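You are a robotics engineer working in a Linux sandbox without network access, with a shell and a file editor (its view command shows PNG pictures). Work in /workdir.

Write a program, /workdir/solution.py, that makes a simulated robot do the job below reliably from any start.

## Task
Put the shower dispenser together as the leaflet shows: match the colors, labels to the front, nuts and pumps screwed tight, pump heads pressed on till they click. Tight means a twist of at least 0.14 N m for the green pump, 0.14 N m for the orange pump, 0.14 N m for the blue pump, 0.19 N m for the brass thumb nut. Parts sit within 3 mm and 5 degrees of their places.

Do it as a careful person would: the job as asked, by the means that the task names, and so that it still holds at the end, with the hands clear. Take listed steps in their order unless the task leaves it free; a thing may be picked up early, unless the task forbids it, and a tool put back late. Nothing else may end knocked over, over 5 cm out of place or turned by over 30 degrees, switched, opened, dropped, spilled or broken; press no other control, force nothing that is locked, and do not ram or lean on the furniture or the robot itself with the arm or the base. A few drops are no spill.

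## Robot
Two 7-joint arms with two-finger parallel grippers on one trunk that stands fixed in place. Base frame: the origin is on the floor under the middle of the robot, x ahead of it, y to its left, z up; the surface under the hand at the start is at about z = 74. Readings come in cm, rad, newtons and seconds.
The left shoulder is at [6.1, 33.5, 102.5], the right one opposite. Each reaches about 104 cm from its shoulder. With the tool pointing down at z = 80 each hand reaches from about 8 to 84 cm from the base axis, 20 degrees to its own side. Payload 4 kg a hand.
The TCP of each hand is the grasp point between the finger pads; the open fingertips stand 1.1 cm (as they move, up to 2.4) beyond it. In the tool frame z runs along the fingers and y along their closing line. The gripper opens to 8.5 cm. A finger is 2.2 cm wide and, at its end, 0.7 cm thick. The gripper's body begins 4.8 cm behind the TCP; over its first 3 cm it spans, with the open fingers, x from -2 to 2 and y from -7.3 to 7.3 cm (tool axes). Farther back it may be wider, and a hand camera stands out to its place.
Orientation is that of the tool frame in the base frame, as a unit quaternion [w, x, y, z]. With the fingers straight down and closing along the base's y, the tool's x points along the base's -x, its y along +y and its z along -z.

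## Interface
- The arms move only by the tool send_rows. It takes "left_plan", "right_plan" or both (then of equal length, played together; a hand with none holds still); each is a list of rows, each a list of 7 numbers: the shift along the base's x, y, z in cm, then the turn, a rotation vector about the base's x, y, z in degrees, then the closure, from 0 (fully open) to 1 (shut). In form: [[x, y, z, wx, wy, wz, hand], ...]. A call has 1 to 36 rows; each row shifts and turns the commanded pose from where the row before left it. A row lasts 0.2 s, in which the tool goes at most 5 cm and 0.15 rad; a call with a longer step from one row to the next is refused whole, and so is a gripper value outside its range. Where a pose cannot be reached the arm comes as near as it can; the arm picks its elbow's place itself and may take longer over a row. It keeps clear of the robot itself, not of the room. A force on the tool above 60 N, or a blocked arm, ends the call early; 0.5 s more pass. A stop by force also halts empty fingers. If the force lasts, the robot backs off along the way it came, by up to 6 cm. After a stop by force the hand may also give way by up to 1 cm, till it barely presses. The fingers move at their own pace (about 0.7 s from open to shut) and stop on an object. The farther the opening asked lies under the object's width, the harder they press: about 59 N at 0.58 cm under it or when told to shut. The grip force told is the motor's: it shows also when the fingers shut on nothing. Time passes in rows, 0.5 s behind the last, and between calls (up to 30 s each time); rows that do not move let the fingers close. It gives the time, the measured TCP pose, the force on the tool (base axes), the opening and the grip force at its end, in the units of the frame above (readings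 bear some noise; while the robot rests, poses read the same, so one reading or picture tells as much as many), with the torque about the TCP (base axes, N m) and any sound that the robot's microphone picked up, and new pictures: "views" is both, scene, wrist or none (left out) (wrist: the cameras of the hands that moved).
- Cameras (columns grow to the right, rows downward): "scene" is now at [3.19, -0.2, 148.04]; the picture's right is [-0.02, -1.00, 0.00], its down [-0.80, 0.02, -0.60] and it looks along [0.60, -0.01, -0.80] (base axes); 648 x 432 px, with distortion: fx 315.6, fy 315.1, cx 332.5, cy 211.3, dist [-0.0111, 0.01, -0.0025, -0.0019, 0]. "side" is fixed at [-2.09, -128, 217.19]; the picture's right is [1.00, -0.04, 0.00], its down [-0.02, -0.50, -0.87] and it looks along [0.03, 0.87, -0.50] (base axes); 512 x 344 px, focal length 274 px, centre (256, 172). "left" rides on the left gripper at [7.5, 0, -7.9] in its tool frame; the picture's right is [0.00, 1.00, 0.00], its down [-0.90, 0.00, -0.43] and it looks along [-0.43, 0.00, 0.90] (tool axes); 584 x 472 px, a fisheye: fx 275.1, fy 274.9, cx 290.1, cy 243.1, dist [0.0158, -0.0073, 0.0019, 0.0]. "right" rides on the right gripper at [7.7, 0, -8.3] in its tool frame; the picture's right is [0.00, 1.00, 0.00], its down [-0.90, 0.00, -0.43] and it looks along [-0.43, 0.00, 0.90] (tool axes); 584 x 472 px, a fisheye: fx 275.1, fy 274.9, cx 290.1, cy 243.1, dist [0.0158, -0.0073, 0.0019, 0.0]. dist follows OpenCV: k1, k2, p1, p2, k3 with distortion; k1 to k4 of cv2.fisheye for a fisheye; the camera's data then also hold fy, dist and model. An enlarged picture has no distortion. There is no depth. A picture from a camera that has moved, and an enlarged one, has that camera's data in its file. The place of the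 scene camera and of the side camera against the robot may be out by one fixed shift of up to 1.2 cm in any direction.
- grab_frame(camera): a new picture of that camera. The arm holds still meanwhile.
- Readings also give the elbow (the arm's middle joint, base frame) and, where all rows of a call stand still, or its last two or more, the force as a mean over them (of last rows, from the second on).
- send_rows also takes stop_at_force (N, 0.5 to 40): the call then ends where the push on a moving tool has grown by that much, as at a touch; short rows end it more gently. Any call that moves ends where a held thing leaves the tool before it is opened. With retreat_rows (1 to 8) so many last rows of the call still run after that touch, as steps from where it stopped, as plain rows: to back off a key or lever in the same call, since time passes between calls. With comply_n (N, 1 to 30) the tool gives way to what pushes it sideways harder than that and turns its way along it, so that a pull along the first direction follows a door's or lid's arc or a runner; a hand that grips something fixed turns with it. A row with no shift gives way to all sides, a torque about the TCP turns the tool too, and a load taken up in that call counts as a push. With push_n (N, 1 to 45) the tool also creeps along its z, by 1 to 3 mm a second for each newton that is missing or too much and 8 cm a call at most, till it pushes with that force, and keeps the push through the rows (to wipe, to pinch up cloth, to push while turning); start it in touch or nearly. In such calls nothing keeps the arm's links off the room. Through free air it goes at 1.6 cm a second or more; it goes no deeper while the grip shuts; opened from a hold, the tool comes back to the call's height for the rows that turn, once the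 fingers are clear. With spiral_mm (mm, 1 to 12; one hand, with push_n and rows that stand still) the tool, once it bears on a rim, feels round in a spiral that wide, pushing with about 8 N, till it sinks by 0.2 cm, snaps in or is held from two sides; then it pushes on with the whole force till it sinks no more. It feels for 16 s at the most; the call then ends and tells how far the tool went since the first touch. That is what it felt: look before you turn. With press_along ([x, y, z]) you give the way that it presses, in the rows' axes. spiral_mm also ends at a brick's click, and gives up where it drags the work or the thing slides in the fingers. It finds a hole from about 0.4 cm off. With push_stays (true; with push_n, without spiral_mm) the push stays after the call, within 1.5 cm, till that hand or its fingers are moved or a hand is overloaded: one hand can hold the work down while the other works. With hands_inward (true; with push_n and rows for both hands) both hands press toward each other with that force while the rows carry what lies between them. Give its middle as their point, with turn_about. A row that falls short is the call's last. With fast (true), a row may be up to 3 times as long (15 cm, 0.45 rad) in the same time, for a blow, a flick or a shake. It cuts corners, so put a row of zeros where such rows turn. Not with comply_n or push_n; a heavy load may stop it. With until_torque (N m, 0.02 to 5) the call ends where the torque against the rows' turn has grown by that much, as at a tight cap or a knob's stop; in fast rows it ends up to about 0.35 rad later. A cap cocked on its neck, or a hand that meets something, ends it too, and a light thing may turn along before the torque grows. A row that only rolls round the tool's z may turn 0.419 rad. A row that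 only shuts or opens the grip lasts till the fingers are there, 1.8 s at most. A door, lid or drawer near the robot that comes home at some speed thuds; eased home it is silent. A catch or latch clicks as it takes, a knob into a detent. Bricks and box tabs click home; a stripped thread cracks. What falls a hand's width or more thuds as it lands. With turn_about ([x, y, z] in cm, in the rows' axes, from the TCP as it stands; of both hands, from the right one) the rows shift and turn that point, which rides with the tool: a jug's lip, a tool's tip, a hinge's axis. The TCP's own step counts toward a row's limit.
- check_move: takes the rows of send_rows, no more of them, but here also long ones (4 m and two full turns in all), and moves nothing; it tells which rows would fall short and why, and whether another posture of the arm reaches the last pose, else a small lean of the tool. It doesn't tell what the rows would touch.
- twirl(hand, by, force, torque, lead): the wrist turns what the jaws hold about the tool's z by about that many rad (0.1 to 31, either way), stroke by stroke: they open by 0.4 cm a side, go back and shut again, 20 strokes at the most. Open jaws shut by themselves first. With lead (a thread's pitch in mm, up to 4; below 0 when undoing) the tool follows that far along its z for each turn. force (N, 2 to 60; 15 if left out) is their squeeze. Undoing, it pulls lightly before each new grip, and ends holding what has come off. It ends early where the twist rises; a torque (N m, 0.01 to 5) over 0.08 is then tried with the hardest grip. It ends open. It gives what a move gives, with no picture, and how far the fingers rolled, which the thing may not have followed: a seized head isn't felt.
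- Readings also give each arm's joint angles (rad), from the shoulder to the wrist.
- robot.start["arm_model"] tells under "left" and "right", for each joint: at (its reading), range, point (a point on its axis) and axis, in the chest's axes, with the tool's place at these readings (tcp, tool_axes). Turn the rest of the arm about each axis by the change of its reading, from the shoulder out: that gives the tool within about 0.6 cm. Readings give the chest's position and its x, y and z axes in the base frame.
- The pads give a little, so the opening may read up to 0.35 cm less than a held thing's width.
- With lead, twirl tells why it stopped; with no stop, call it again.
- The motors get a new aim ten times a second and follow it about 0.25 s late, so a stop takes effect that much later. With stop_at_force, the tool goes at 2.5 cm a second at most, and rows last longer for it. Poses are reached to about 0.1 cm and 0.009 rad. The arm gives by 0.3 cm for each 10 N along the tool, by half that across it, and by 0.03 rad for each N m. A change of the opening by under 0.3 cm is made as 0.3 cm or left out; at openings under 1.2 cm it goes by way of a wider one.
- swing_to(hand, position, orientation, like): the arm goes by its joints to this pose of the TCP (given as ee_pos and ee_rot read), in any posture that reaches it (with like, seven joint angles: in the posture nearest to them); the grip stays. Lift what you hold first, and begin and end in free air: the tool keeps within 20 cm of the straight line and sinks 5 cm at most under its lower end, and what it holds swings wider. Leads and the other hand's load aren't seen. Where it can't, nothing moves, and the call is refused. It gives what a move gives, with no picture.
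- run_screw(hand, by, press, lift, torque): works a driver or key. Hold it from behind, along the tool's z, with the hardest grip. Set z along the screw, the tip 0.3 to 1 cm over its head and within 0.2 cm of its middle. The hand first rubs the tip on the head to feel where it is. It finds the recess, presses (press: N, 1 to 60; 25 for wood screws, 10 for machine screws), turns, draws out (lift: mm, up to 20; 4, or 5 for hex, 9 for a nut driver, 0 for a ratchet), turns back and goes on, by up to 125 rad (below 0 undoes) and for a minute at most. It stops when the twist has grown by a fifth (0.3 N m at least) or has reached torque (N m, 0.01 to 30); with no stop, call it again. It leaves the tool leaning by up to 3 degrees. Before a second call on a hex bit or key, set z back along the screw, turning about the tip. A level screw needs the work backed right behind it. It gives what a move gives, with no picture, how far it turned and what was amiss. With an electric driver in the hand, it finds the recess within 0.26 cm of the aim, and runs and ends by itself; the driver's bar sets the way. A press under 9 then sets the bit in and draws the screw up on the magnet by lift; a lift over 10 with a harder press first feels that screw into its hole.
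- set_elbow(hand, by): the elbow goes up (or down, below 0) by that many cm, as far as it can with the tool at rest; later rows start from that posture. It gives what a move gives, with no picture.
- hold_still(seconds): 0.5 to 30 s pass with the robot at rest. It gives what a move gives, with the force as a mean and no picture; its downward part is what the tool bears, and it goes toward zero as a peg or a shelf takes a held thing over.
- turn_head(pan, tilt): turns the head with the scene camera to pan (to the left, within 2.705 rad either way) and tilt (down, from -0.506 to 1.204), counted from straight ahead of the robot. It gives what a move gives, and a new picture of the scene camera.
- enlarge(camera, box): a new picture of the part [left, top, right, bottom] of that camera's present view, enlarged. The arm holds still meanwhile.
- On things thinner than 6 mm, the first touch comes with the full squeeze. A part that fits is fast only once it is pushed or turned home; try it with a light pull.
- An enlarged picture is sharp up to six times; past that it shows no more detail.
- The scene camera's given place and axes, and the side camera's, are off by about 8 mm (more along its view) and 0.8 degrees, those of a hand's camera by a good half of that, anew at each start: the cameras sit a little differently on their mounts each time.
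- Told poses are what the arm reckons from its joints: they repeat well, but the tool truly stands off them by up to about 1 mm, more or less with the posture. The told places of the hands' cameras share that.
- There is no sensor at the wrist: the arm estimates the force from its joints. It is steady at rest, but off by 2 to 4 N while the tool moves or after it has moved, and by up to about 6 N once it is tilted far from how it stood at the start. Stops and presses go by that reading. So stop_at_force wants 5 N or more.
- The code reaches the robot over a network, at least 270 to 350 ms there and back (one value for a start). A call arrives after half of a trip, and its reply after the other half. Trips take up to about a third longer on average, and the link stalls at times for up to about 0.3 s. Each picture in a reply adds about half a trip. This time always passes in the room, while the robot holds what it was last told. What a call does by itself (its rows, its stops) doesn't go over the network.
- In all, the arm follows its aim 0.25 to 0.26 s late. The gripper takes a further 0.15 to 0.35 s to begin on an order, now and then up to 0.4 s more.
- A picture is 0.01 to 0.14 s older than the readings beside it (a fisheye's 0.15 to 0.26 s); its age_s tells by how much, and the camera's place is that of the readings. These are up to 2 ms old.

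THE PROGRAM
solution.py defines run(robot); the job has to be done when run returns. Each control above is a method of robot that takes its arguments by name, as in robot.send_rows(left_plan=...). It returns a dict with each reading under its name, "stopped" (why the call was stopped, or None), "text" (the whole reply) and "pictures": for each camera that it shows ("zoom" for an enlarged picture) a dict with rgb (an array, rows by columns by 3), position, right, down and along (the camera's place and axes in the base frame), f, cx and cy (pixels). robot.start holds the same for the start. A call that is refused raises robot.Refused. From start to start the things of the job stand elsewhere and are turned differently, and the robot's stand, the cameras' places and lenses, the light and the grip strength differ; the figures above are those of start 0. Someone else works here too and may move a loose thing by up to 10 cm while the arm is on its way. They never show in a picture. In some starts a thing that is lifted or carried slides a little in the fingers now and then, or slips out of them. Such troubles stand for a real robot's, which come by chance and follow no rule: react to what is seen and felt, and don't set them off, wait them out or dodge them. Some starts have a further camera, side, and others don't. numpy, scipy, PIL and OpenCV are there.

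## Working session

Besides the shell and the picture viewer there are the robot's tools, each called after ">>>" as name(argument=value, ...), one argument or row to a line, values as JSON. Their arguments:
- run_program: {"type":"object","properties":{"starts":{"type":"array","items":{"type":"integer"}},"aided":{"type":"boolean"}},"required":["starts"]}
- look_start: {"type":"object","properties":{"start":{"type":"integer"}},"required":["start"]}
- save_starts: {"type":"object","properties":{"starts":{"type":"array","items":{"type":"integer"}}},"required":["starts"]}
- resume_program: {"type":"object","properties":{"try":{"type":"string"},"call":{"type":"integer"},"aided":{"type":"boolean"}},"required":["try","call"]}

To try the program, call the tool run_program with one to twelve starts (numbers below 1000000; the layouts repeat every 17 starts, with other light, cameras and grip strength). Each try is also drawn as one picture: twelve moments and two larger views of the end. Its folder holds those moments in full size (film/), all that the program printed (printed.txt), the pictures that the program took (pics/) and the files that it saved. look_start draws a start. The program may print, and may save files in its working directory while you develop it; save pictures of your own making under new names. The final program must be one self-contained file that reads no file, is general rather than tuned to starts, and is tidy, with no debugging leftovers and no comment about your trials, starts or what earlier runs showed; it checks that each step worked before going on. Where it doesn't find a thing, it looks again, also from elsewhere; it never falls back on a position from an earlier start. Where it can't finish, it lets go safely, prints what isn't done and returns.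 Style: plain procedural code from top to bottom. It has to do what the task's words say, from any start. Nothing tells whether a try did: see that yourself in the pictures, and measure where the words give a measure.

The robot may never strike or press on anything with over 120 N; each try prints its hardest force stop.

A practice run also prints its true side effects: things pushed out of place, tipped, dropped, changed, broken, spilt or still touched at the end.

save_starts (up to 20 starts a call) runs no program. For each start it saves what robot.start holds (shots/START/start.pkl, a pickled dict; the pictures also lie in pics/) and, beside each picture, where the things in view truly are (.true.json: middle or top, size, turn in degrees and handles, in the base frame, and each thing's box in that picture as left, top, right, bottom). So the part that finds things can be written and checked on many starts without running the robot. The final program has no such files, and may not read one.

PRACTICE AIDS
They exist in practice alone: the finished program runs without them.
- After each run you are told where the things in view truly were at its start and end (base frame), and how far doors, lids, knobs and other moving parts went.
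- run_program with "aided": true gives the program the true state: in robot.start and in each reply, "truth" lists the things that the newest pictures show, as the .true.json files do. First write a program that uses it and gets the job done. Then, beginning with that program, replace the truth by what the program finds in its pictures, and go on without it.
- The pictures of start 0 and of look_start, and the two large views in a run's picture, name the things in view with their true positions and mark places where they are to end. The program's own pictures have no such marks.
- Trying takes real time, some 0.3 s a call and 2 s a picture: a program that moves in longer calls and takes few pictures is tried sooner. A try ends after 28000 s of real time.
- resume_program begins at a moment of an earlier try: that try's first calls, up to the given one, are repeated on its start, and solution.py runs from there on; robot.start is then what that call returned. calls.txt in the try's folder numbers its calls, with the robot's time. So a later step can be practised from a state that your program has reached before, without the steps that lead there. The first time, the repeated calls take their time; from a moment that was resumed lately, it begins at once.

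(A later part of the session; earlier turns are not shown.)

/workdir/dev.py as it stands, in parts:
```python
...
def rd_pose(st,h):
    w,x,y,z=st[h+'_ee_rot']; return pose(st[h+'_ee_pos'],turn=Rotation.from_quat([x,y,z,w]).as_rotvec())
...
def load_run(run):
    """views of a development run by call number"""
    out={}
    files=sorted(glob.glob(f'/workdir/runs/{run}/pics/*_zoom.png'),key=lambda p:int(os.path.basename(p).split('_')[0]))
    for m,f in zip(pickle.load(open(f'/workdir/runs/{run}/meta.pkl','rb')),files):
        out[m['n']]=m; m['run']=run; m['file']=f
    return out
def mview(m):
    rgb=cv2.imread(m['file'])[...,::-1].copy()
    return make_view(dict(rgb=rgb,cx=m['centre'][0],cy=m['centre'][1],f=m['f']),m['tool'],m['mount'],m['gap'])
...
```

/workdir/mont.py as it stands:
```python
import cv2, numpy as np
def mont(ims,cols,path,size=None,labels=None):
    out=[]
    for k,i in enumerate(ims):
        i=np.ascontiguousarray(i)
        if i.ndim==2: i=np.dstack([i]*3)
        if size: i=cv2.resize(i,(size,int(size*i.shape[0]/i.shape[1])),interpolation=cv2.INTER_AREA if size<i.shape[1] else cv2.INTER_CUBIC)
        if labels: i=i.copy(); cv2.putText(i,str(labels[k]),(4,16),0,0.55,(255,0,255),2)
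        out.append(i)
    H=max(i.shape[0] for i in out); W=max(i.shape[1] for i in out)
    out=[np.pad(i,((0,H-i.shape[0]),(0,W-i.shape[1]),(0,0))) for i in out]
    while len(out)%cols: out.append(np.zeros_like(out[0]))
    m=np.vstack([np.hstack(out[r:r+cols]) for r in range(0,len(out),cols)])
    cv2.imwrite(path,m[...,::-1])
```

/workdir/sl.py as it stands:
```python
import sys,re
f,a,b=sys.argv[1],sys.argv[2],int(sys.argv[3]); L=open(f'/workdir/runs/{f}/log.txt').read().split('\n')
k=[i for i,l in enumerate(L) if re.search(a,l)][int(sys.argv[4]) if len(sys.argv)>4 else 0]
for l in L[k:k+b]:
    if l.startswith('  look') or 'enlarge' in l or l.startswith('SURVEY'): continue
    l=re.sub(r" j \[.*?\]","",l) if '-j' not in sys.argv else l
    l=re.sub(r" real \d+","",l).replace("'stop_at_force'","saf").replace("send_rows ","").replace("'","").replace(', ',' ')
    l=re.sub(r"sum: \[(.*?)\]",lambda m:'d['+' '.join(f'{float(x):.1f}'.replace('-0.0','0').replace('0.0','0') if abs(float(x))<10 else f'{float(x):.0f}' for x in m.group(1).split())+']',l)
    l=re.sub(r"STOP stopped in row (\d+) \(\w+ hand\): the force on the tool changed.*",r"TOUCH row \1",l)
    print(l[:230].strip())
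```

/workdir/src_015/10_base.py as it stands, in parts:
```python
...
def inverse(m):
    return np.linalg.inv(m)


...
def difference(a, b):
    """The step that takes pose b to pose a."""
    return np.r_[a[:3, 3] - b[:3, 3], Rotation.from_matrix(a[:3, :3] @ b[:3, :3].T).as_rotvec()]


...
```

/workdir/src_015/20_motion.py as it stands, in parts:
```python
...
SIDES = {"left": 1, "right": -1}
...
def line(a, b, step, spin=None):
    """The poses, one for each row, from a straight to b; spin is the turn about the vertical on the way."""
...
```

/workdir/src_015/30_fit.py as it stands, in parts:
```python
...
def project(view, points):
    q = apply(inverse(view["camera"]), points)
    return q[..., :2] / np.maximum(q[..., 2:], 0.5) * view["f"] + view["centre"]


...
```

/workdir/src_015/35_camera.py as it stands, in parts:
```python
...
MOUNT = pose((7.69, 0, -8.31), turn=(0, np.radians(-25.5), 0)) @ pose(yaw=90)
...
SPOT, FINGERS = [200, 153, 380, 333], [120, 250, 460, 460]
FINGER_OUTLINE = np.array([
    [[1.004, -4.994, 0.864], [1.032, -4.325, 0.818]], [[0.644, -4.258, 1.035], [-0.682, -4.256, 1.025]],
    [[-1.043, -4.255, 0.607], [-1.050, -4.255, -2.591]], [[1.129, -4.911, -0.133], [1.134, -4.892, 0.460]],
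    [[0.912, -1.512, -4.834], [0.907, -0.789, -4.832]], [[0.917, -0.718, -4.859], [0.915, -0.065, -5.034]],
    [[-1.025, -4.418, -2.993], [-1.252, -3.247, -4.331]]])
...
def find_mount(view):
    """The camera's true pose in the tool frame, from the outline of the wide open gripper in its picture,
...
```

View /workdir/pics/v41.png

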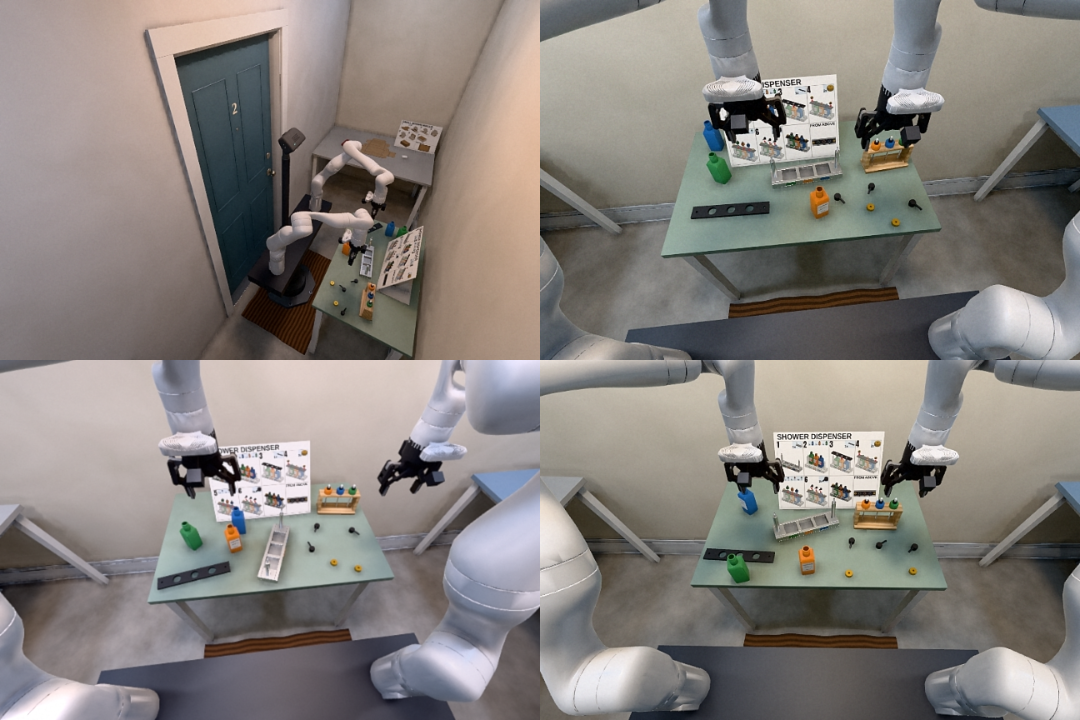

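>>> run_program(
  starts=[41,42,43,44],
  aided=true,
)

```text
start 41: the program ran to its end; ended at 857 s after 264 calls; force stops 0; side effects: sd head on the floor; picture: runs/016_start41/film.png
truly, at the start (base frame, cm): dispenser holder middle [57.1, 1.0, 80.6], turned -82.0 degrees; green shampoo bottle middle [74.1, 32.8, 80.6], turned 120.0 degrees; orange conditioner bottle middle [42.2, 1.9, 80.6], turned 81.0 degrees; blue body wash bottle middle [65.5, 33.2, 80.6], turned -170.0 degrees; lock bar middle [51.2, 29.6, 74.4], turned -126.0 degrees; green pump middle [65.0, -33.6, 82.1], turned -83.0 degrees; pump head middle [53.6, -17.8, 74.9], turned -51.0 degrees; orange pump middle [63.7, -23.2, 82.1], turned -83.0 degrees; pump head middle [48.4, -25.7, 74.9], turned -114.0 degrees; blue pump middle [64.3, -28.4, 82.1], turned -83.0 degrees; pump head middle [53.6, -39.1, 74.9], turned 166.0 degrees; brass thumb nut middle [41.8, -25.7, 74.7], turned -70.0 degrees; brass thumb nut middle [48.0, -37.0, 74.7], turned -55.0 degrees; pump drying stand middle [64.3, -28.4, 79.0], turned -83.0 degrees; shower dispenser leaflet middle [76.8, 4.2, 87.3], turned -91.0 degrees
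truly, at the end (base frame, cm): dispenser holder middle [57.1, 1.0, 80.6], turned -82.0 degrees; green shampoo bottle middle [74.1, 32.8, 80.6], turned 120.0 degrees; orange conditioner bottle middle [42.2, 1.9, 80.6], turned 81.0 degrees; blue body wash bottle middle [65.5, 33.2, 80.6], turned -170.0 degrees; lock bar middle [51.2, 29.6, 74.4], turned -126.0 degrees; green pump middle [65.0, -33.6, 82.1], turned -83.0 degrees; pump head middle [74.5, -111.4, 0.9], turned 96.0 degrees; orange pump middle [63.7, -23.2, 82.1], turned -83.0 degrees; pump head middle [57.4, -32.4, 74.9], turned -129.0 degrees; blue pump middle [64.3, -28.4, 82.1], turned -83.0 degrees; pump head middle [58.4, -30.2, 74.9], turned -130.0 degrees; brass thumb nut middle [17.3, 9.4, 5.3], turned 53.0 degrees; brass thumb nut middle [65.5, -4.5, 75.2], turned -161.0 degrees; pump drying stand middle [64.3, -28.4, 79.0], turned -83.0 degrees

start 42: the program ran to its end; ended at 1493 s after 345 calls; force stops 0; side effects: none; picture: runs/016_start42/film.png
truly, at the start (base frame, cm): dispenser holder middle [61.4, -2.1, 80.6], turned -85.0 degrees; green shampoo bottle middle [63.5, 28.6, 80.6], turned 63.0 degrees; orange conditioner bottle middle [45.8, -5.4, 80.6], turned -70.0 degrees; blue body wash bottle middle [80.3, 32.9, 80.6], turned 84.0 degrees; lock bar middle [49.2, 24.2, 74.4], turned -91.0 degrees; green pump middle [64.9, -37.5, 82.1], turned -84.0 degrees; pump head middle [49.4, -12.8, 74.9], turned -56.0 degrees; orange pump middle [63.8, -27.1, 82.1], turned -84.0 degrees; pump head middle [52.5, -24.1, 74.9], turned -121.0 degrees; blue pump middle [64.4, -32.3, 82.1], turned -84.0 degrees; pump head middle [44.2, -37.7, 74.9], turned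 -54.0 degrees; brass thumb nut middle [45.1, -22.5, 74.7], turned 160.0 degrees; brass thumb nut middle [38.6, -29.2, 74.7], turned -81.0 degrees; pump drying stand middle [64.4, -32.3, 79.0], turned -84.0 degrees; shower dispenser leaflet middle [78.7, 5.4, 87.3], turned -88.0 degrees
truly, at the end (base frame, cm): dispenser holder middle [61.4, -2.1, 80.6], turned -84.0 degrees; green shampoo bottle middle [60.7, 4.0, 81.4], turned -84.0 degrees; orange conditioner bottle middle [61.4, -2.1, 81.4], turned -84.0 degrees; blue body wash bottle middle [62.0, -8.3, 81.4], turned -84.0 degrees; lock bar middle [61.4, -2.1, 85.6], turned -84.0 degrees; green pump middle [60.7, 4.0, 84.5], turned 56.0 degrees; pump head middle [59.5, 4.2, 90.4], turned -99.0 degrees; orange pump middle [61.4, -2.1, 84.5], turned 42.0 degrees; pump head middle [60.1, -2.2, 90.3], turned -85.0 degrees; blue pump middle [62.0, -8.3, 84.5], turned -4.0 degrees; pump head middle [60.7, -8.1, 90.3], turned -99.0 degrees; brass thumb nut middle [62.5, -13.3, 86.8], turned -145.0 degrees; brass thumb nut middle [60.3, 9.0, 86.8], turned -17.0 degrees; pump drying stand middle [64.4, -32.3, 79.0], turned -84.0 degrees
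The dispenser is together.

start 43: the program ran to its end; ended at 854 s after 232 calls; force stops 0; side effects: none; picture: runs/016_start43/film.png
truly, at the start (base frame, cm): dispenser holder middle [50.7, -6.2, 80.6], turned -19.0 degrees; green shampoo bottle middle [58.2, 25.5, 80.6], turned 48.0 degrees; orange conditioner bottle middle [55.1, 9.4, 80.6], turned -72.0 degrees; blue body wash bottle middle [63.9, 7.3, 80.6], turned 180.0 degrees; lock bar middle [44.1, 23.9, 74.4], turned -80.0 degrees; green pump middle [71.4, -41.4, 82.1], turned -97.0 degrees; pump head middle [51.7, -20.5, 74.9], turned 105.0 degrees; orange pump middle [72.6, -31.1, 82.1], turned -97.0 degrees; pump head middle [60.9, -24.8, 74.9], turned -117.0 degrees; blue pump middle [72.0, -36.3, 82.1], turned -97.0 degrees; pump head middle [57.3, -40.4, 74.9], turned -52.0 degrees; brass thumb nut middle [43.5, -27.8, 74.7], turned -77.0 degrees; brass thumb nut middle [40.0, -36.1, 74.7], turned -120.0 degrees; pump drying stand middle [72.0, -36.3, 79.0], turned -97.0 degrees
truly, at the end (base frame, cm): dispenser holder middle [50.7, -6.2, 80.6], turned -19.0 degrees; green shampoo bottle middle [58.2, 25.5, 80.6], turned 49.0 degrees; orange conditioner bottle middle [55.1, 9.4, 80.6], turned -72.0 degrees; blue body wash bottle middle [63.9, 7.3, 80.6], turned 180.0 degrees; lock bar middle [44.1, 23.9, 74.4], turned -80.0 degrees; green pump middle [71.4, -41.4, 82.1], turned -97.0 degrees; pump head middle [51.7, -20.5, 74.9], turned 105.0 degrees; orange pump middle [72.6, -31.1, 82.1], turned -97.0 degrees; pump head middle [60.9, -24.8, 74.9], turned -117.0 degrees; blue pump middle [72.0, -36.3, 82.1], turned -97.0 degrees; pump head middle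 [57.3, -40.4, 74.9], turned -52.0 degrees; brass thumb nut middle [43.5, -27.8, 74.7], turned -77.0 degrees; brass thumb nut middle [40.0, -36.1, 74.7], turned -120.0 degrees; pump drying stand middle [72.0, -36.3, 79.0], turned -97.0 degrees
Trouble: the green bottle does not go in.
Trouble: the green bottle is not where it should be.
Trouble: the green bottle is not where it should be.
Trouble: the green bottle is not where it should be.
Trouble: the green bottle is not where it should be.
Trouble: the green bottle is not where it should be.
Not done: green bottle, orange bottle, blue bottle, bar, first nut, second nut, green pump, orange pump, blue pump, green head, orange head, blue head

start 44: the program ran to its end; ended at 1445 s after 308 calls; force stops 0; side effects: none; picture: runs/016_start44/film.png
truly, at the start (base frame, cm): dispenser holder middle [60.8, 5.3, 80.6], turned -71.0 degrees; green shampoo bottle middle [38.8, 26.5, 80.6], turned 106.0 degrees; orange conditioner bottle middle [42.2, 4.0, 80.6], turned -79.0 degrees; blue body wash bottle middle [70.2, 29.4, 80.6], turned -128.0 degrees; lock bar middle [47.1, 29.3, 74.4], turned -93.0 degrees; green pump middle [63.6, -27.7, 82.1], turned -91.0 degrees; pump head middle [52.7, -12.1, 74.9], turned -104.0 degrees; orange pump middle [63.8, -17.3, 82.1], turned -91.0 degrees; pump head middle [52.8, -23.7, 74.9], turned 35.0 degrees; blue pump middle [63.7, -22.5, 82.1], turned -91.0 degrees; pump head middle [50.6, -34.9, 74.9], turned -139.0 degrees; brass thumb nut middle [40.0, -10.5, 74.7], turned -78.0 degrees; brass thumb nut middle [41.2, -32.9, 74.7], turned -111.0 degrees; pump drying stand middle [63.7, -22.5, 79.0], turned -91.0 degrees; shower dispenser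 leaflet middle [80.8, -3.5, 87.3], turned -88.0 degrees
truly, at the end (base frame, cm): dispenser holder middle [60.8, 5.3, 80.6], turned -71.0 degrees; green shampoo bottle middle [58.8, 11.2, 81.4], turned -71.0 degrees; orange conditioner bottle middle [60.7, 5.3, 81.4], turned -71.0 degrees; blue body wash bottle middle [62.8, -0.6, 81.4], turned -71.0 degrees; lock bar middle [60.9, 5.2, 85.6], turned -71.0 degrees; green pump middle [58.8, 11.2, 84.5], turned -102.0 degrees; pump head middle [59.5, 4.9, 90.3], turned -71.0 degrees; orange pump middle [60.7, 5.3, 84.5], turned -102.0 degrees; pump head middle [61.6, -1.0, 90.3], turned -71.0 degrees; blue pump middle [62.8, -0.6, 84.5], turned -11.0 degrees; pump head middle [57.6, 10.8, 90.3], turned -71.0 degrees; brass thumb nut middle [64.4, -5.3, 86.8], turned -162.0 degrees; brass thumb nut middle [57.2, 15.9, 86.8], turned -78.0 degrees; pump drying stand middle [63.7, -22.5, 79.0], turned -91.0 degrees
The dispenser is together.
```

```bash
cd /workdir; du -sh runs/016*; mkdir -p keep; for s in 41 42 43 44; do mkdir -p keep/016_start$s; cp -r runs/016_start$s/pics keep/016_start$s/zooms; done; grep -nE "^(INSTALL|PLAN|EXAMINE|TROUBLE|DOWN|LOAD|FIT|CRASH|MOUNT)|SURVEY (holder|green bottle)" runs/016_start43/log.txt | cut -c1-200 | head -50
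```

```text
38M	runs/016_start41
33M	runs/016_start42
40M	runs/016_start43
34M	runs/016_start44
7:MOUNT [0.57, 0.09, -1.78, -0.62, 0.08, -0.27] 0.52
10:MOUNT [0.56, 0.12, -1.8, -0.69, 0.13, -0.02] 0.54
13:MOUNT [0.56, 0.14, -1.79, -0.64, 0.11, 0.03] 0.51
17:MOUNT [0.56, 0.12, -1.79, -0.8, 0.13, 0.12] 0.56
20:MOUNT [0.57, 0.14, -1.8, -0.54, 0.13, -0.01] 0.46
23:MOUNT [0.64, 0.1, -1.84, -0.56, 0.06, 0.02] 0.48
34:MOUNT [0.26, 0.65, 0.77, 0.35, -0.12, 0.13] 0.85
41:SURVEY holder [50.68, -6.24, 74.09] 1.64 err [-0.02, -0.04, 0.09] yaw 0.4 lean 0.0/0
43:SURVEY green bottle [58.3, 26.15, 73.99] 1.7 err [0.1, 0.65, -0.01] yaw 2.1 lean 0.0/0
56:INSTALL green bottle
61:PLAN green bottle left pitch 0.0 0.02 end [44.8, -4.27, 74.89] cost 0.56
65:FIT take green bottle share [0.6] moved [-0.58, -1.04, 0.01] err [-0.48, -0.39, 0.01] yaw 0.4 lean 0.0/0
68:FIT take green bottle share [0.6] moved [0.02, 0.08, 0.02] err [-0.46, -0.31, 0.02] yaw 0.6 lean 0.0/0
74:LOAD green bottle share [0.98] moved [0.18, 0.02, -0.44, 0.08, 0.39, -0.01] err [0.67, -0.19, 0.42] yaw -0.4 lean 0.6/0
75:FIT set_down holder share [0.7] moved [-0.27, 0.04, 0.01] err [-0.29, -0.0, 0.1] yaw 0.4 lean 0.0/0
89:LOAD green bottle share [0.97] moved [-0.03, 0.01, -0.04, -0.02, -0.29, 0.01] err [0.58, -0.24, 0.58] yaw -0.5 lean 0.6/1
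90:FIT set_down holder share [0.69] moved [-0.06, -0.0, 0.01] err [-0.35, -0.0, 0.1] yaw 0.4 lean 0.0/0
104:LOAD green bottle share [0.97] moved [-0.0, -0.0, -0.02, 0.0, -0.11, -0.02] err [0.56, -0.32, 0.57] yaw 0.1 lean 0.4/0
105:FIT set_down holder share [0.7] moved [0.01, -0.05, 0.01] err [-0.34, -0.05, 0.11] yaw 0.5 lean 0.0/0
118:TROUBLE the green bottle does not go in
141:SURVEY holder [50.71, -6.29, 74.25] 1.64 err [0.01, -0.09, 0.25] yaw 0.3 lean 0.0/0
143:SURVEY green bottle [58.68, 26.17, 74.0] 1.54 err [0.48, 0.67, -0.0] yaw 1.0 lean 0.0/0
156:INSTALL green bottle
165:EXAMINE green bottle ['0:1.68', '90:1.28'] [57.88, 25.53, 73.02] err [-0.32, 0.03, -0.98] yaw -6.3 lean 0.7/0
166:PLAN green bottle left pitch 0.67 0.01 end [44.84, -4.3, 75.05] cost 0.01
170:FIT take green bottle share [0.6] moved [0.56, 0.38, 0.0] err [0.24, 0.42, -0.98] yaw -7.8 lean 0.7/0
173:FIT take green bottle share [0.52] moved [0.0, 0.0, 0.0] err [0.24, 0.42, -0.98] yaw -7.8 lean 0.7/0
174:TROUBLE the green bottle is not where it should be
191:SURVEY holder [50.79, -6.15, 74.21] 1.64 err [0.09, 0.05, 0.21] yaw 0.2 lean 0.0/0
193:SURVEY green bottle [58.03, 26.16, 73.99] 1.67 err [-0.17, 0.66, -0.01] yaw -0.9 lean 0.0/0
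206:INSTALL green bottle
215:EXAMINE green bottle ['0:1.67', '90:1.32'] [58.04, 25.78, 73.0] err [-0.16, 0.28, -1.0] yaw 6.5 lean 1.0/0
216:PLAN green bottle left pitch 1.05 0.01 end [44.92, -4.15, 75.02] cost 5.03
220:FIT take green bottle share [0.51] moved [0.0, 0.0, 0.0] err [-0.16, 0.28, -1.0] yaw 6.5 lean 1.0/0
221:TROUBLE the green bottle is not where it should be
238:SURVEY holder [50.8, -6.24, 74.24] 1.64 err [0.1, -0.04, 0.24] yaw 0.3 lean 0.0/0
240:SURVEY green bottle [58.29, 26.17, 74.0] 1.72 err [0.09, 0.67, -0.0] yaw 1.9 lean 0.0/0
253:INSTALL green bottle
262:EXAMINE green bottle ['0:1.71', '90:1.31'] [57.95, 25.54, 73.05] err [-0.25, 0.04, -0.95] yaw -7.7 lean 0.5/0
263:PLAN green bottle left pitch 0.45 0.02 end [44.93, -4.26, 75.04] cost 9.21
268:FIT take green bottle share [0.55] moved [0.0, 0.0, 0.0] err [-0.25, 0.04, -0.95] yaw -7.7 lean 0.5/0
269:TROUBLE the green bottle is not where it should be
286:SURVEY holder [50.79, -6.31, 74.35] 1.64 err [0.09, -0.11, 0.35] yaw 0.2 lean 0.0/0
288:SURVEY green bottle [58.66, 26.14, 74.0] 1.56 err [0.46, 0.64, 0.0] yaw 0.2 lean 0.0/0
301:INSTALL green bottle
310:EXAMINE green bottle ['0:1.66', '90:1.29'] [57.93, 25.59, 73.01] err [-0.27, 0.09, -0.99] yaw -3.8 lean 0.8/0
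311:PLAN green bottle left pitch 0.84 0.02 end [44.92, -4.31, 75.15] cost 10.01
315:FIT take green bottle share [0.47] moved [0.0, 0.0, 0.0] err [-0.27, 0.09, -0.99] yaw -3.8 lean 0.8/0
316:TROUBLE the green bottle is not where it should be
333:SURVEY holder [50.83, -6.25, 74.31] 1.64 err [0.13, -0.05, 0.31] yaw 0.2 lean 0.0/0
```

```bash
cd /workdir; python3 sl.py 016_start42 "INSTALL green head" 100 | cut -c1-200
```

```text
INSTALL green head
PLAN green head left pitch 0.0 0.0 end [60.85 4.0 90.24] cost 2.04
289 r {n: 5 d[0 0 13 0 0 0]} t 1366.9 p [62.11 -8.22 107.99] yaw -104.7 lean 0.4 F [-2.4 -1.0 -2.6] Tz 0.02 gap 4.76 0.0
290 swing_to r {position: [52.0 -36.0 108.0] orientation: [0 1 0 0] like: [0 0.4 0 1.4 0 1.34 0]} t 1370.1 p [52.0 -36.03 108.05] yaw 179.9 lean 0.3 F [-0.3 0.2 -0.8] Tz 0.07 gap 4.76 0.0
291 l {n: 25 d[-1.4 -48 -13 0 0 -146]} t 1376.5 p [50.66 -12.01 95.05] yaw 33.9 lean 0.2 F [2.0 1.0 0.9] Tz 0.02 gap 3.65 0.1
292 l {saf: 10 n: 6 d[0 0 -15 -0.1 -0.1 0.1]} t 1383.7 p [50.64 -11.98 80.29] yaw 34.0 lean 0.3 F [1.6 -0.7 1.7] Tz 0.01 gap 3.65 0.1
FIT take green head share [0.77] moved [-0.12 -0.09 -0.0] err [0.02 -0.03 0.01] yaw 0.4 lean 0.0/0
294 l {saf: 8 n: 4 d[-0.1 -0.1 -3.6 -0.1 0.3 0.5]} t 1386.6 p [50.52 -12.13 76.67] yaw 34.6 lean 0.2 F [-0.3 -0.2 1.6] Tz 0.04 gap 3.65 0.0
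295 l {n: 1 d[0 0 0 0 0 0]} t 1388.2 p [50.51 -12.15 76.7] yaw 34.6 lean 0.2 F [0.4 -0.5 2.5] Tz 0.05 gap 2.35 54.1
296 l {n: 12 d[10 16 19 -0.1 -0.1 -29]} t 1391.5 p [60.88 4.06 95.91] yaw 5.2 lean 0.3 F [0.8 -0.9 0.5] Tz 0.17 gap 2.32 53.4
LOAD green head share [0.62 0.42 0.57 0.46 0.44 0.53 0.3 0.31 0.31] moved [-0.05 0.0 -0.07 0.02 -1.44 -0.54] err [0.04 -0.0 -0.01] yaw 11.7 lean 1.3/1
FIT set_down green pump share [0.7] moved [-0.03 0.05 -0.0] err [0.02 -0.05 0.09] yaw -0.0 lean 0.1/0
298 l {saf: 8 n: 4 d[-0.1 0 -2.2 0 1.3 -0.5]} t 1394.5 p [60.72 4.04 93.68] yaw 4.7 lean 1.4 F [1.9 -0.4 1.8] Tz 0.15 gap 2.32 53.5
299 l {saf: 7 n: 10 d[0.1 0 -2.4 -0.1 0.1 -0.1]} t 1397.0 p [60.92 4.0 92.71] yaw 4.7 lean 1.5 F [0.3 -0.2 4.6] Tz -0.02 gap 2.32 53.4  TOUCH row 8
DOWN green head [0.1 -0.05 -0.15]
300 l {n: 3 d[0 0 -0.5 0 0 0]} t 1398.3 p [60.9 4.0 92.7] yaw 4.7 lean 1.1 F [-0.2 0.9 8.1] Tz -0.01 gap 2.32 53.1
301 l {n: 3 d[0 0 -0.8 0 0.2 0]} t 1399.8 p [60.94 4.0 92.52] yaw 4.8 lean 1.2 F [-0.5 -2.1 13.9] Tz -0.02 gap 2.32 53.4
302 l {n: 3 d[0 0 -0.8 0.1 0.2 -0.1]} t 1401.2 p [61.02 3.94 92.4] yaw 4.5 lean 1.5 F [-1.7 -0.3 24.9] Tz 0.02 gap 2.32 53.2
303 l {n: 3 d[-0.1 0 -0.7 0.4 0.1 0.2]} t 1402.6 p [61.01 3.94 91.82] yaw 4.7 lean 1.2 F [0.7 0.5 26.5] Tz 0.03 gap 2.29 53.5   EXTRA {heard: snap}
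304 l {n: 3 d[0.1 0 1.9 -0.5 -0.6 -0.1]} t 1404.0 p [60.85 4.0 91.84] yaw 4.7 lean 1.7 F [2.4 0.5 3.1] Tz 0.0 gap 2.29 53.5
305 l {n: 1 d[0 0 0 0 0 0]} t 1405.4 p [60.84 4.0 91.84] yaw 4.7 lean 1.7 F [2.1 0.2 2.2] Tz 0.0 gap 3.68 0.0
306 l {n: 6 d[0 0 5.0 0 0 0]} t 1407.4 p [60.82 4.04 96.8] yaw 4.7 lean 1.6 F [-0.4 -0.6 -0.6] Tz -0.03 gap 3.68 0.1
FIT look_at_seated green head share [0.78] moved [0.02 0.04 0.02] err [0.08 0.05 -0.16] yaw 14.6 lean 0.3/2
INSTALL orange head
PLAN orange head right pitch 0.0 0.0 end [61.45 -2.17 90.2] cost 3.45
308 l {n: 4 d[0 0 11 -0.2 -0.4 0]} t 1410.6 p [60.8 4.07 107.93] yaw 4.7 lean 1.3 F [2.7 0.8 1.7] Tz -0.01 gap 3.68 0.1
309 swing_to l {position: [52.0 36.0 108.0] orientation: [0 1 0 0] like: [0 0.4 0 1.4 0 1.34 0]} t 1418.5 p [51.99 36.04 107.92] yaw -179.9 lean 0.3 F [0.6 -0.7 1.4] Tz -0.01 gap 3.68 0.0
310 r {n: 11 d[1.7 11 -12 0.3 0 -49]} t 1421.9 p [53.68 -24.8 95.49] yaw 131.2 lean 0.2 F [-0.9 -1.5 -1.3] Tz 0.01 gap 3.68 0.1
311 r {saf: 10 n: 6 d[0 0 -15 0.1 -0.1 -0.2]} t 1429.2 p [53.7 -24.75 80.26] yaw 131.0 lean 0.1 F [-0.8 -0.9 -0.3] Tz -0.09 gap 3.68 0.0
FIT take orange head share [0.86] moved [-0.02 -0.01 0.0] err [0.06 -0.03 -0.01] yaw -0.1 lean 0.0/0
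313 r {saf: 8 n: 4 d[0 -0.1 -3.6 -0.1 0.1 -0.1]} t 1432.2 p [53.69 -24.81 76.72] yaw 131.0 lean 0.1 F [-1.1 -1.7 -0.4] Tz 0.09 gap 3.68 0.0
314 r {n: 1 d[0 0 0 0 0 0]} t 1433.6 p [53.66 -24.81 76.72] yaw 131.0 lean 0.1 F [-1.1 -1.7 -0.2] Tz 0.09 gap 2.32 53.1
315 r {n: 13 d[7.8 23 19 -0.1 0.1 36]} t 1437.0 p [61.48 -2.17 95.94] yaw 167.0 lean 0.5 F [-1.1 -1.2 -0.7] Tz 0.0 gap 2.32 53.6
LOAD orange head share [0.8] moved [0.02 -0.0 -0.06 -0.0 0.45 -0.29] err [0.13 0.0 0.07] yaw 0.3 lean 1.0/0
FIT set_down orange pump share [0.98] moved [0.19 0.06 -0.0] err [0.25 -0.01 0.05] yaw -0.0 lean 0.1/0
317 r {saf: 8 n: 4 d[0.2 0.1 -2.2 0.3 0.9 -0.1]} t 1439.6 p [61.61 -2.19 93.7] yaw 166.9 lean 0.7 F [0.4 -1.0 0.3] Tz 0.02 gap 2.32 54.2
318 r {saf: 7 n: 10 d[0 0.1 -2.4 0.3 -0.2 0]} t 1442.0 p [61.73 -2.02 92.88] yaw 166.9 lean 0.7 F [-0.2 -2.0 -0.5] Tz -0.01 gap 2.32 53.7  TOUCH row 8
DOWN orange head [0.08 0.1 0.01]
319 r {n: 3 d[0 0 -0.8 0 0 0]} t 1443.4 p [61.73 -2.01 92.86] yaw 166.9 lean 0.7 F [-1.6 -4.3 7.4] Tz -0.03 gap 2.32 54.0
320 r {n: 3 d[0 0 -0.8 -0.2 0.2 0]} t 1444.8 p [61.7 -2.02 92.62] yaw 166.9 lean 0.5 F [-3.1 -5.4 15.5] Tz -0.02 gap 2.32 53.9
321 r {n: 3 d[0 0 -0.8 -0.1 0.3 0]} t 1446.2 p [61.74 -2.02 92.09] yaw 167.0 lean 0.7 F [-4.5 -4.6 19.0] Tz -0.02 gap 2.32 53.9   EXTRA {heard: snap}
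322 r {n: 3 d[0 0 1.6 0.3 -0.5 0]} t 1447.7 p [61.6 -2.05 92.13] yaw 167.0 lean 0.6 F [0.4 -2.1 -2.3] Tz -0.08 gap 2.32 54.0
323 r {n: 1 d[0 0 0 0 0 0]} t 1449.1 p [61.61 -2.04 92.13] yaw 167.0 lean 0.7 F [0.2 -1.8 -2.2] Tz -0.08 gap 3.68 0.0
324 r {n: 6 d[0 0 5.0 0 0 0]} t 1451.1 p [61.61 -2.08 97.05] yaw 166.9 lean 0.6 F [-1.5 -1.3 -3.1] Tz 0.01 gap 3.65 0.1
FIT look_at_seated orange head share [0.87] moved [0.02 -0.04 -0.04] err [0.23 0.02 0.02] yaw -0.3 lean 0.5/0
INSTALL blue head
PLAN blue head right pitch 0.0 0.0 end [62.15 -8.23 90.27] cost 0.32
326 r {n: 12 d[-16 -35 -1.4 -0.3 -0.6 47]} t 1454.9 p [45.24 -36.98 95.78] yaw -145.9 lean 0.3 F [-0.4 -0.8 -2.6] Tz 0.02 gap 3.65 0.1
327 r {saf: 10 n: 6 d[0 0 -16 0.3 0.1 0]} t 1462.3 p [45.18 -36.95 80.22] yaw -145.9 lean 0.6 F [-2.0 -1.1 0.2] Tz 0.04 gap 3.65 0.0
FIT take blue head share [0.91] moved [0.14 0.01 -0.0] err [0.1 -0.01 -0.01] yaw -0.2 lean 0.0/0
329 r {saf: 8 n: 4 d[0.2 0 -3.5 -0.3 -0.5 1.7]} t 1465.3 p [45.41 -37.02 76.71] yaw -144.1 lean 0.2 F [-1.3 -0.6 -1.0] Tz 0.0 gap 3.65 0.1
330 r {n: 1 d[0 0 0 0 0 0]} t 1466.7 p [45.41 -37.02 76.75] yaw -144.1 lean 0.3 F [-1.2 -0.7 -0.7] Tz 0.01 gap 2.35 53.7
331 r {n: 15 d[17 29 19 0.3 0.1 -31]} t 1470.5 p [62.13 -8.09 96.01] yaw -175.0 lean 0.2 F [-1.7 -2.9 -2.3] Tz -0.11 gap 2.32 53.0
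LOAD blue head share [0.64 0.67 0.49 0.64 0.15 0.63 0.29 0.25 0.25] moved [0.04 -0.01 -0.16 0.15 2.32 -2.3] err [0.18 0.06 0.22] yaw 13.3 lean 2.6/1
FIT set_down blue pump share [0.99] moved [0.09 -0.05 -0.01] err [0.24 0.02 0.12] yaw 0.0 lean 0.1/0
333 r {saf: 8 n: 4 d[0.2 -0.2 -2.3 -0.5 2.5 -2.1]} t 1473.5 p [62.29 -8.33 93.7] yaw -177.1 lean 2.5 F [-1.7 -1.8 0.2] Tz 0.01 gap 2.32 53.0
334 r {saf: 7 n: 10 d[0 0.1 -2.4 0.1 -0.1 0]} t 1475.9 p [62.32 -8.27 92.73] yaw -177.1 lean 2.5 F [-1.6 -1.2 0.7] Tz -0.02 gap 2.32 53.8  TOUCH row 8
DOWN blue head [0.01 -0.0 -0.13]
335 r {n: 3 d[0 0 -0.7 0 0 0]} t 1477.3 p [62.35 -8.24 92.68] yaw -177.1 lean 2.1 F [-2.3 -2.3 7.8] Tz -0.01 gap 2.32 53.8
336 r {n: 3 d[0 0 -0.8 -0.1 0.3 0]} t 1478.7 p [62.39 -8.22 92.49] yaw -177.1 lean 1.9 F [-3.5 -2.7 16.8] Tz -0.01 gap 2.32 53.7
337 r {n: 3 d[-0.1 0 -0.8 -0.2 0.4 0]} t 1480.1 p [62.4 -8.25 92.03] yaw -177.1 lean 2.1 F [-2.9 -3.0 19.3] Tz -0.01 gap 2.32 54.0   EXTRA {heard: snap}
338 r {n: 3 d[0.1 0.1 1.6 0.3 -0.7 0]} t 1481.5 p [62.35 -8.26 92.07] yaw -177.1 lean 2.4 F [-0.8 -2.2 0.3] Tz -0.01 gap 2.32 53.4
339 r {n: 1 d[0 0 0 0 0 0]} t 1482.9 p [62.36 -8.27 92.07] yaw -177.1 lean 2.4 F [-0.7 -2.1 -0.2] Tz -0.02 gap 3.68 0.1
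340 r {n: 6 d[0 0 5.0 0 0 0]} t 1484.9 p [62.27 -8.3 97.11] yaw -177.2 lean 2.4 F [-0.6 -2.2 -1.8] Tz 0.01 gap 3.68 0.0
FIT look_at_seated blue head share [0.65] moved [-0.06 -0.03 0.02] err [0.24 0.01 0.09] yaw 13.5 lean 0.1/0
342 r {n: 1 d[0 0 0 0 0 0]} t 1486.9 p [62.26 -8.3 97.09] yaw -177.1 lean 2.4 F [-0.6 -2.2 -1.8] Tz 0.01 gap 5.08 0.1
343 r {n: 4 d[0 0 11 0.4 -0.9 0]} t 1488.5 p [62.23 -8.35 107.97] yaw -177.3 lean 1.6 F [-0.4 -1.0 -2.9] Tz 0.04 gap 5.08 0.0
344 swing_to r {position: [52.0 -36.0 108.0] orientation: [0 1 0 0] like: [0 0.4 0 1.4 0 1.34 0]} t 1491.8 p [51.97 -36.0 107.97] yaw 179.9 lean 0.0 F [0.4 0.2 -0.7] Tz 0.02 gap 5.08 0.1
345 l {n: 1 d[0 0 0 0 0 0]} t 1493.2 p [52.0 36.02 107.92] yaw -179.9 lean 0.3 F [0.1 -0.8 1.2] Tz 0.04 gap 5.08 0.0
END
```

```bash
cd /workdir; grep -hE "^LOAD .*head|look_at_seated .* head" runs/01[2356]*/log.txt | sed -E 's/share \[([0-9.]+)[^]]*\]/sh \1/' | cut -c1-150; echo; grep -hE "^LOAD" runs/016_start42/log.txt | cut -c1-170
```

```text
LOAD green head sh 0.86 moved [-0.13, -0.0, 0.15, -0.02, -0.02, -0.76] err [-0.1, -0.01, -0.18] yaw -0.0 lean 0.2/0
LOAD green head sh 0.58 moved [-0.16, -0.01, -0.12, 0.01, -2.99, 1.11] err [-0.13, 0.01, 0.11] yaw -17.8 lean 3.1/3
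LOAD green head sh 0.62 moved [-0.23, -0.01, 0.25, 0.09, -0.41, 1.72] err [-0.24, 0.02, -0.22] yaw -13.7 lean 0.6/0
LOAD green head sh 0.9 moved [-0.15, -0.0, 0.19, -0.03, -0.03, -0.39] err [-0.1, -0.01, -0.21] yaw 0.5 lean 0.2/0
LOAD green head sh 0.72 moved [-0.11, 0.0, 0.15, 0.03, 0.94, -0.12] err [-0.02, 0.18, -0.1] yaw 0.1 lean 0.8/0
FIT look_at_seated green head sh 0.84 moved [-0.22, -0.08, -0.08] err [-0.08, 0.16, -0.15] yaw 0.0 lean 0.3/0
LOAD orange head sh 0.86 moved [-0.12, 0.01, 0.13, 0.01, -0.02, -0.08] err [0.1, -0.14, -0.09] yaw 0.0 lean 0.2/0
LOAD orange head sh 0.91 moved [-0.12, 0.0, 0.14, 0.03, -0.12, -0.1] err [0.03, -0.14, -0.07] yaw 0.5 lean 0.4/0
LOAD green head sh 0.67 moved [-0.1, 0.01, 0.18, 0.04, 0.57, -0.32] err [-0.21, -0.0, -0.19] yaw -0.4 lean 0.7/0
LOAD green head sh 0.69 moved [-0.13, 0.01, 0.21, 0.03, 0.49, -0.26] err [-0.23, 0.0, -0.17] yaw 0.4 lean 0.4/0
FIT look_at_seated green head sh 0.73 moved [-0.12, -0.09, 0.24] err [0.02, 0.03, 0.08] yaw 0.4 lean 0.1/1
LOAD orange head sh 0.92 moved [-0.15, -0.0, 0.21, 0.01, 0.01, -0.41] err [0.13, -0.02, -0.14] yaw -0.3 lean 0.1/0
FIT look_at_seated orange head sh 0.88 moved [0.08, -0.03, -0.0] err [0.11, -0.05, -0.1] yaw 0.2 lean 0.1/0
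LOAD blue head sh 0.67 moved [-0.13, 0.01, 0.18, 0.01, -0.97, 0.13] err [-0.24, 0.02, -0.18] yaw -0.1 lean 0.9/0
LOAD blue head sh 0.65 moved [-0.0, -0.0, -0.14, 0.03, -7.88, 0.61] err [-0.07, 0.06, 0.22] yaw -0.2 lean 8.1/0
FIT look_at_seated blue head sh 0.85 moved [-0.21, -0.03, -0.1] err [-0.09, 0.05, -0.0] yaw 0.5 lean 0.2/1
LOAD green head sh 0.86 moved [-0.0, 0.0, 0.08, -0.02, 0.72, 0.01] err [-0.07, 0.11, -0.12] yaw 0.3 lean 0.9/0
FIT look_at_seated green head sh 0.9 moved [-0.07, -0.03, -0.09] err [-0.18, 0.1, -0.24] yaw -0.1 lean 0.3/0
LOAD orange head sh 0.89 moved [-0.13, -0.01, -0.18, 0.0, -2.28, 1.1] err [-0.14, 0.02, 0.05] yaw -0.1 lean 2.5/2
FIT look_at_seated orange head sh 0.86 moved [0.02, -0.06, -0.02] err [-0.15, 0.14, 0.03] yaw -0.1 lean 0.2/2
LOAD blue head sh 0.89 moved [-0.03, 0.0, 0.04, -0.01, 0.46, 0.23] err [-0.0, -0.01, -0.03] yaw 0.0 lean 0.3/0
FIT look_at_seated blue head sh 0.91 moved [-0.01, 0.02, -0.06] err [0.06, 0.06, -0.08] yaw 0.5 lean 0.4/0
LOAD orange head sh 0.94 moved [-0.0, 0.0, 0.04, -0.0, 0.32, 0.35] err [-0.04, -0.02, 0.11] yaw -0.2 lean 0.5/0
FIT look_at_seated orange head sh 0.86 moved [0.01, 0.12, -0.04] err [-0.03, -0.07, 0.0] yaw -0.3 lean 0.1/0
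LOAD blue head sh 0.9 moved [0.03, 0.0, 0.02, -0.01, 0.33, -0.47] err [0.01, 0.02, 0.04] yaw 0.1 lean 0.4/0
FIT look_at_seated blue head sh 0.87 moved [-0.01, -0.06, 0.11] err [0.01, -0.02, 0.04] yaw 0.4 lean 0.2/0
LOAD green head sh 0.78 moved [-0.01, 0.0, -0.03, 0.01, 0.13, 0.31] err [-0.0, -0.02, 0.07] yaw -0.4 lean 0.2/0
FIT look_at_seated green head sh 0.9 moved [-0.04, -0.04, -0.03] err [-0.04, 0.01, -0.04] yaw 0.3 lean 0.3/0
LOAD orange head sh 0.91 moved [0.01, -0.0, -0.03, -0.01, 0.21, 0.5] err [-0.03, 0.04, 0.04] yaw -0.3 lean 0.1/0
FIT look_at_seated orange head sh 0.9 moved [-0.04, -0.01, -0.04] err [0.01, -0.01, -0.01] yaw -0.6 lean 0.3/0
LOAD blue head sh 0.94 moved [0.08, 0.0, -0.12, -0.0, 0.32, -0.54] err [0.14, -0.05, 0.06] yaw 0.6 lean 0.3/0
FIT look_at_seated blue head sh 0.9 moved [-0.02, -0.06, -0.1] err [0.04, -0.09, 0.05] yaw -0.1 lean 0.3/0
LOAD green head sh 0.62 moved [-0.05, 0.0, -0.07, 0.02, -1.44, -0.54] err [0.04, -0.0, -0.01] yaw 11.7 lean 1.3/1
FIT look_at_seated green head sh 0.78 moved [0.02, 0.04, 0.02] err [0.08, 0.05, -0.16] yaw 14.6 lean 0.3/2
LOAD orange head sh 0.8 moved [0.02, -0.0, -0.06, -0.0, 0.45, -0.29] err [0.13, 0.0, 0.07] yaw 0.3 lean 1.0/0
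FIT look_at_seated orange head sh 0.87 moved [0.02, -0.04, -0.04] err [0.23, 0.02, 0.02] yaw -0.3 lean 0.5/0
LOAD blue head sh 0.64 moved [0.04, -0.01, -0.16, 0.15, 2.32, -2.3] err [0.18, 0.06, 0.22] yaw 13.3 lean 2.6/1
FIT look_at_seated blue head sh 0.65 moved [-0.06, -0.03, 0.02] err [0.24, 0.01, 0.09] yaw 13.5 lean 0.1/0
LOAD green head sh 0.88 moved [0.01, -0.01, 0.03, -0.02, 0.22, 0.47] err [0.01, 0.1, -0.06] yaw 0.5 lean 0.4/0
FIT look_at_seated green head sh 0.84 moved [-0.05, -0.02, -0.04] err [-0.01, -0.0, -0.07] yaw 0.3 lean 0.3/0
LOAD orange head sh 0.89 moved [-0.05, 0.01, 0.03, 0.0, 0.13, 0.15] err [0.02, 0.02, -0.09] yaw -0.3 lean 0.2/0
FIT look_at_seated orange head sh 0.94 moved [-0.09, 0.06, -0.02] err [-0.02, -0.02, -0.12] yaw 0.3 lean 0.3/0
LOAD blue head sh 0.93 moved [-0.0, -0.0, -0.01, -0.03, 0.39, -0.03] err [-0.03, 0.08, 0.01] yaw 0.3 lean 0.3/0
FIT look_at_seated blue head sh 0.9 moved [0.01, -0.01, 0.01] err [0.01, 0.0, -0.06] yaw 0.4 lean 0.3/0

LOAD green bottle share [0.79] moved [-0.02, 0.02, -0.07, -0.11, -0.06, 0.04] err [-0.04, 0.04, 0.01] yaw -0.3 lean 0.2/0
LOAD orange bottle share [0.87] moved [0.02, 0.0, -0.03, 0.02, 0.01, 0.05] err [0.02, 0.05, 0.09] yaw 0.1 lean 0.2/0
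LOAD blue bottle share [0.48, 0.44, 0.4, 0.48, 0.39, 0.34, 0.28, 0.33, 0.28] moved [0.03, 0.02, -0.09, 0.3, -0.06, -0.13] err [0.3, -0.26, 0.4] yaw 0.2 lean 4.4/8
LOAD blue bottle share [0.66, 0.43, 0.53, 0.64, 0.47, 0.48, 0.41, 0.4, 0.27] moved [-0.03, -0.05, -0.04, 0.2, -0.3, -0.16] err [0.4, -0.18, 0.38] yaw 0.0 lean 4.4/6
LOAD bar share [0.88] moved [0.01, -0.0, -0.0, -0.01, 0.09, -0.13] err [0.08, 0.01, 0.09] yaw 0.2 lean 0.3/0
LOAD first nut share [0.98] moved [-0.01, -0.0, -0.03, 0.04, 0.67, -0.0] err [0.11, 0.05, 0.13] yaw 0.0 lean 1.0/1
LOAD second nut share [0.98] moved [-0.06, -0.0, -0.03, 0.02, 0.61, -0.0] err [0.1, 0.03, 0.05] yaw 0.0 lean 0.7/1
LOAD green pump share [0.89] moved [-0.04, 0.0, -0.08, -0.19, 0.26, 0.0] err [0.18, 0.0, 0.03] yaw 0.0 lean 0.4/0
LOAD orange pump share [0.91] moved [-0.03, 0.0, -0.09, -0.03, 0.29, 0.0] err [0.11, 0.0, 0.09] yaw -0.0 lean 0.3/0
LOAD blue pump share [0.89] moved [0.02, -0.0, -0.1, 0.1, 0.45, -0.0] err [0.1, -0.05, 0.08] yaw 0.0 lean 0.4/0
LOAD green head share [0.62, 0.42, 0.57, 0.46, 0.44, 0.53, 0.3, 0.31, 0.31] moved [-0.05, 0.0, -0.07, 0.02, -1.44, -0.54] err [0.04, -0.0, -0.01] yaw 11.7 lean 1.3/1
LOAD orange head share [0.8] moved [0.02, -0.0, -0.06, -0.0, 0.45, -0.29] err [0.13, 0.0, 0.07] yaw 0.3 lean 1.0/0
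LOAD blue head share [0.64, 0.67, 0.49, 0.64, 0.15, 0.63, 0.29, 0.25, 0.25] moved [0.04, -0.01, -0.16, 0.15, 2.32, -2.3] err [0.18, 0.06, 0.22] yaw 13.3 lean 2.6/1
```

```bash
cd /workdir; cat > q1.py <<'E'
from dev import *
for n in (0,1,2,3,35,36,40,41,42,43,44,47):
    st=pickle.load(open(f'shots/{n}/start.pkl','rb')); o=[]
    for h in SIDES:
        p=st['pictures'][h]; C=np.eye(4); C[:3,:3]=np.c_[p['right'],p['down'],p['along']]; C[:3,3]=p['position']
        m=inverse(rd_pose(st,h))@C; o.append((difference(m,MOUNT)*[1,1,1,57.3,57.3,57.3]).round(2).tolist()+[round(p['f'],1)])
    print(n,*o)
V=load_run('016_start43'); ms=[m for m in V.values() if m['box']==FINGERS]
ims=[]
for m in (ms[0],ms[3],ms[-1]):
    v=mview(m); mt,sh=find_mount(v); v=dict(v,camera=mt); im=np.clip(v['rgb'].astype(float)*1.6,0,255).astype(np.uint8)
    ends=np.vstack([FINGER_OUTLINE, FINGER_OUTLINE[:, ::-1] * [1, -1, 1]])
    for a,b in project(v,ends): cv2.line(im,tuple((a*16).astype(int)),tuple((b*16).astype(int)),(255,0,0),1,cv2.LINE_AA,4)
    ims.append(im); print(sh,m['gap'],m['f'],im.shape)
cv2.imwrite('pics/q1.png',np.vstack(ims)[...,::-1])
E
python3 q1.py
```

```text
0 [-0.27, -0.05, 0.37, -0.0, 0.1, -0.04, 275.1] [-0.03, 0.1, 0.01, -0.02, 0.08, -0.03, 275.1]
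1 [-0.07, -0.06, -0.01, -0.05, -0.0, -0.03, 275.1] [-0.14, 0.08, 0.04, -0.02, 0.01, 0.05, 275.1]
2 [-0.09, 0.04, -0.05, -0.01, 0.0, 0.03, 275.1] [0.08, 0.08, 0.0, -0.05, 0.08, -0.05, 275.1]
3 [0.05, -0.07, -0.0, 0.06, 0.0, -0.03, 275.1] [-0.11, -0.04, 0.03, -0.0, 0.07, 0.04, 275.1]
35 [-0.07, 0.04, -0.02, 0.05, -0.07, 0.11, 275.1] [0.07, 0.11, 0.01, 0.09, -0.1, 0.02, 275.1]
36 [0.08, 0.07, -0.03, 0.05, -0.08, 0.07, 275.1] [0.0, -0.15, 0.02, 0.01, -0.01, 0.02, 275.1]
40 [0.02, -0.09, -0.02, 0.05, -0.01, -0.07, 275.1] [-0.15, 0.02, 0.02, 0.04, 0.02, -0.1, 275.1]
41 [0.06, -0.07, -0.01, 0.03, 0.04, -0.05, 275.1] [-0.08, -0.05, -0.01, 0.06, 0.05, -0.02, 275.1]
42 [0.01, -0.06, -0.01, -0.02, 0.01, -0.03, 275.1] [-0.1, -0.06, 0.02, 0.01, 0.12, -0.07, 275.1]
43 [0.03, -0.08, 0.09, -0.09, -0.0, 0.04, 275.1] [-0.13, 0.04, 0.01, -0.05, 0.06, 0.04, 275.1]
44 [0.03, 0.01, -0.03, 0.01, 0.02, 0.04, 275.1] [-0.1, -0.05, 0.01, 0.07, 0.01, 0.0, 275.1]
47 [-0.12, 0.0, -0.02, -0.06, 0.01, -0.08, 275.1] [0.0, 0.14, 0.04, -0.08, 0.02, -0.1, 275.1]
0.5178571428571429 8.53 309.5 (584, 584, 3)
0.5625 8.53 309.5 (584, 584, 3)
0.8482142857142857 8.53 309.5 (584, 584, 3)
```

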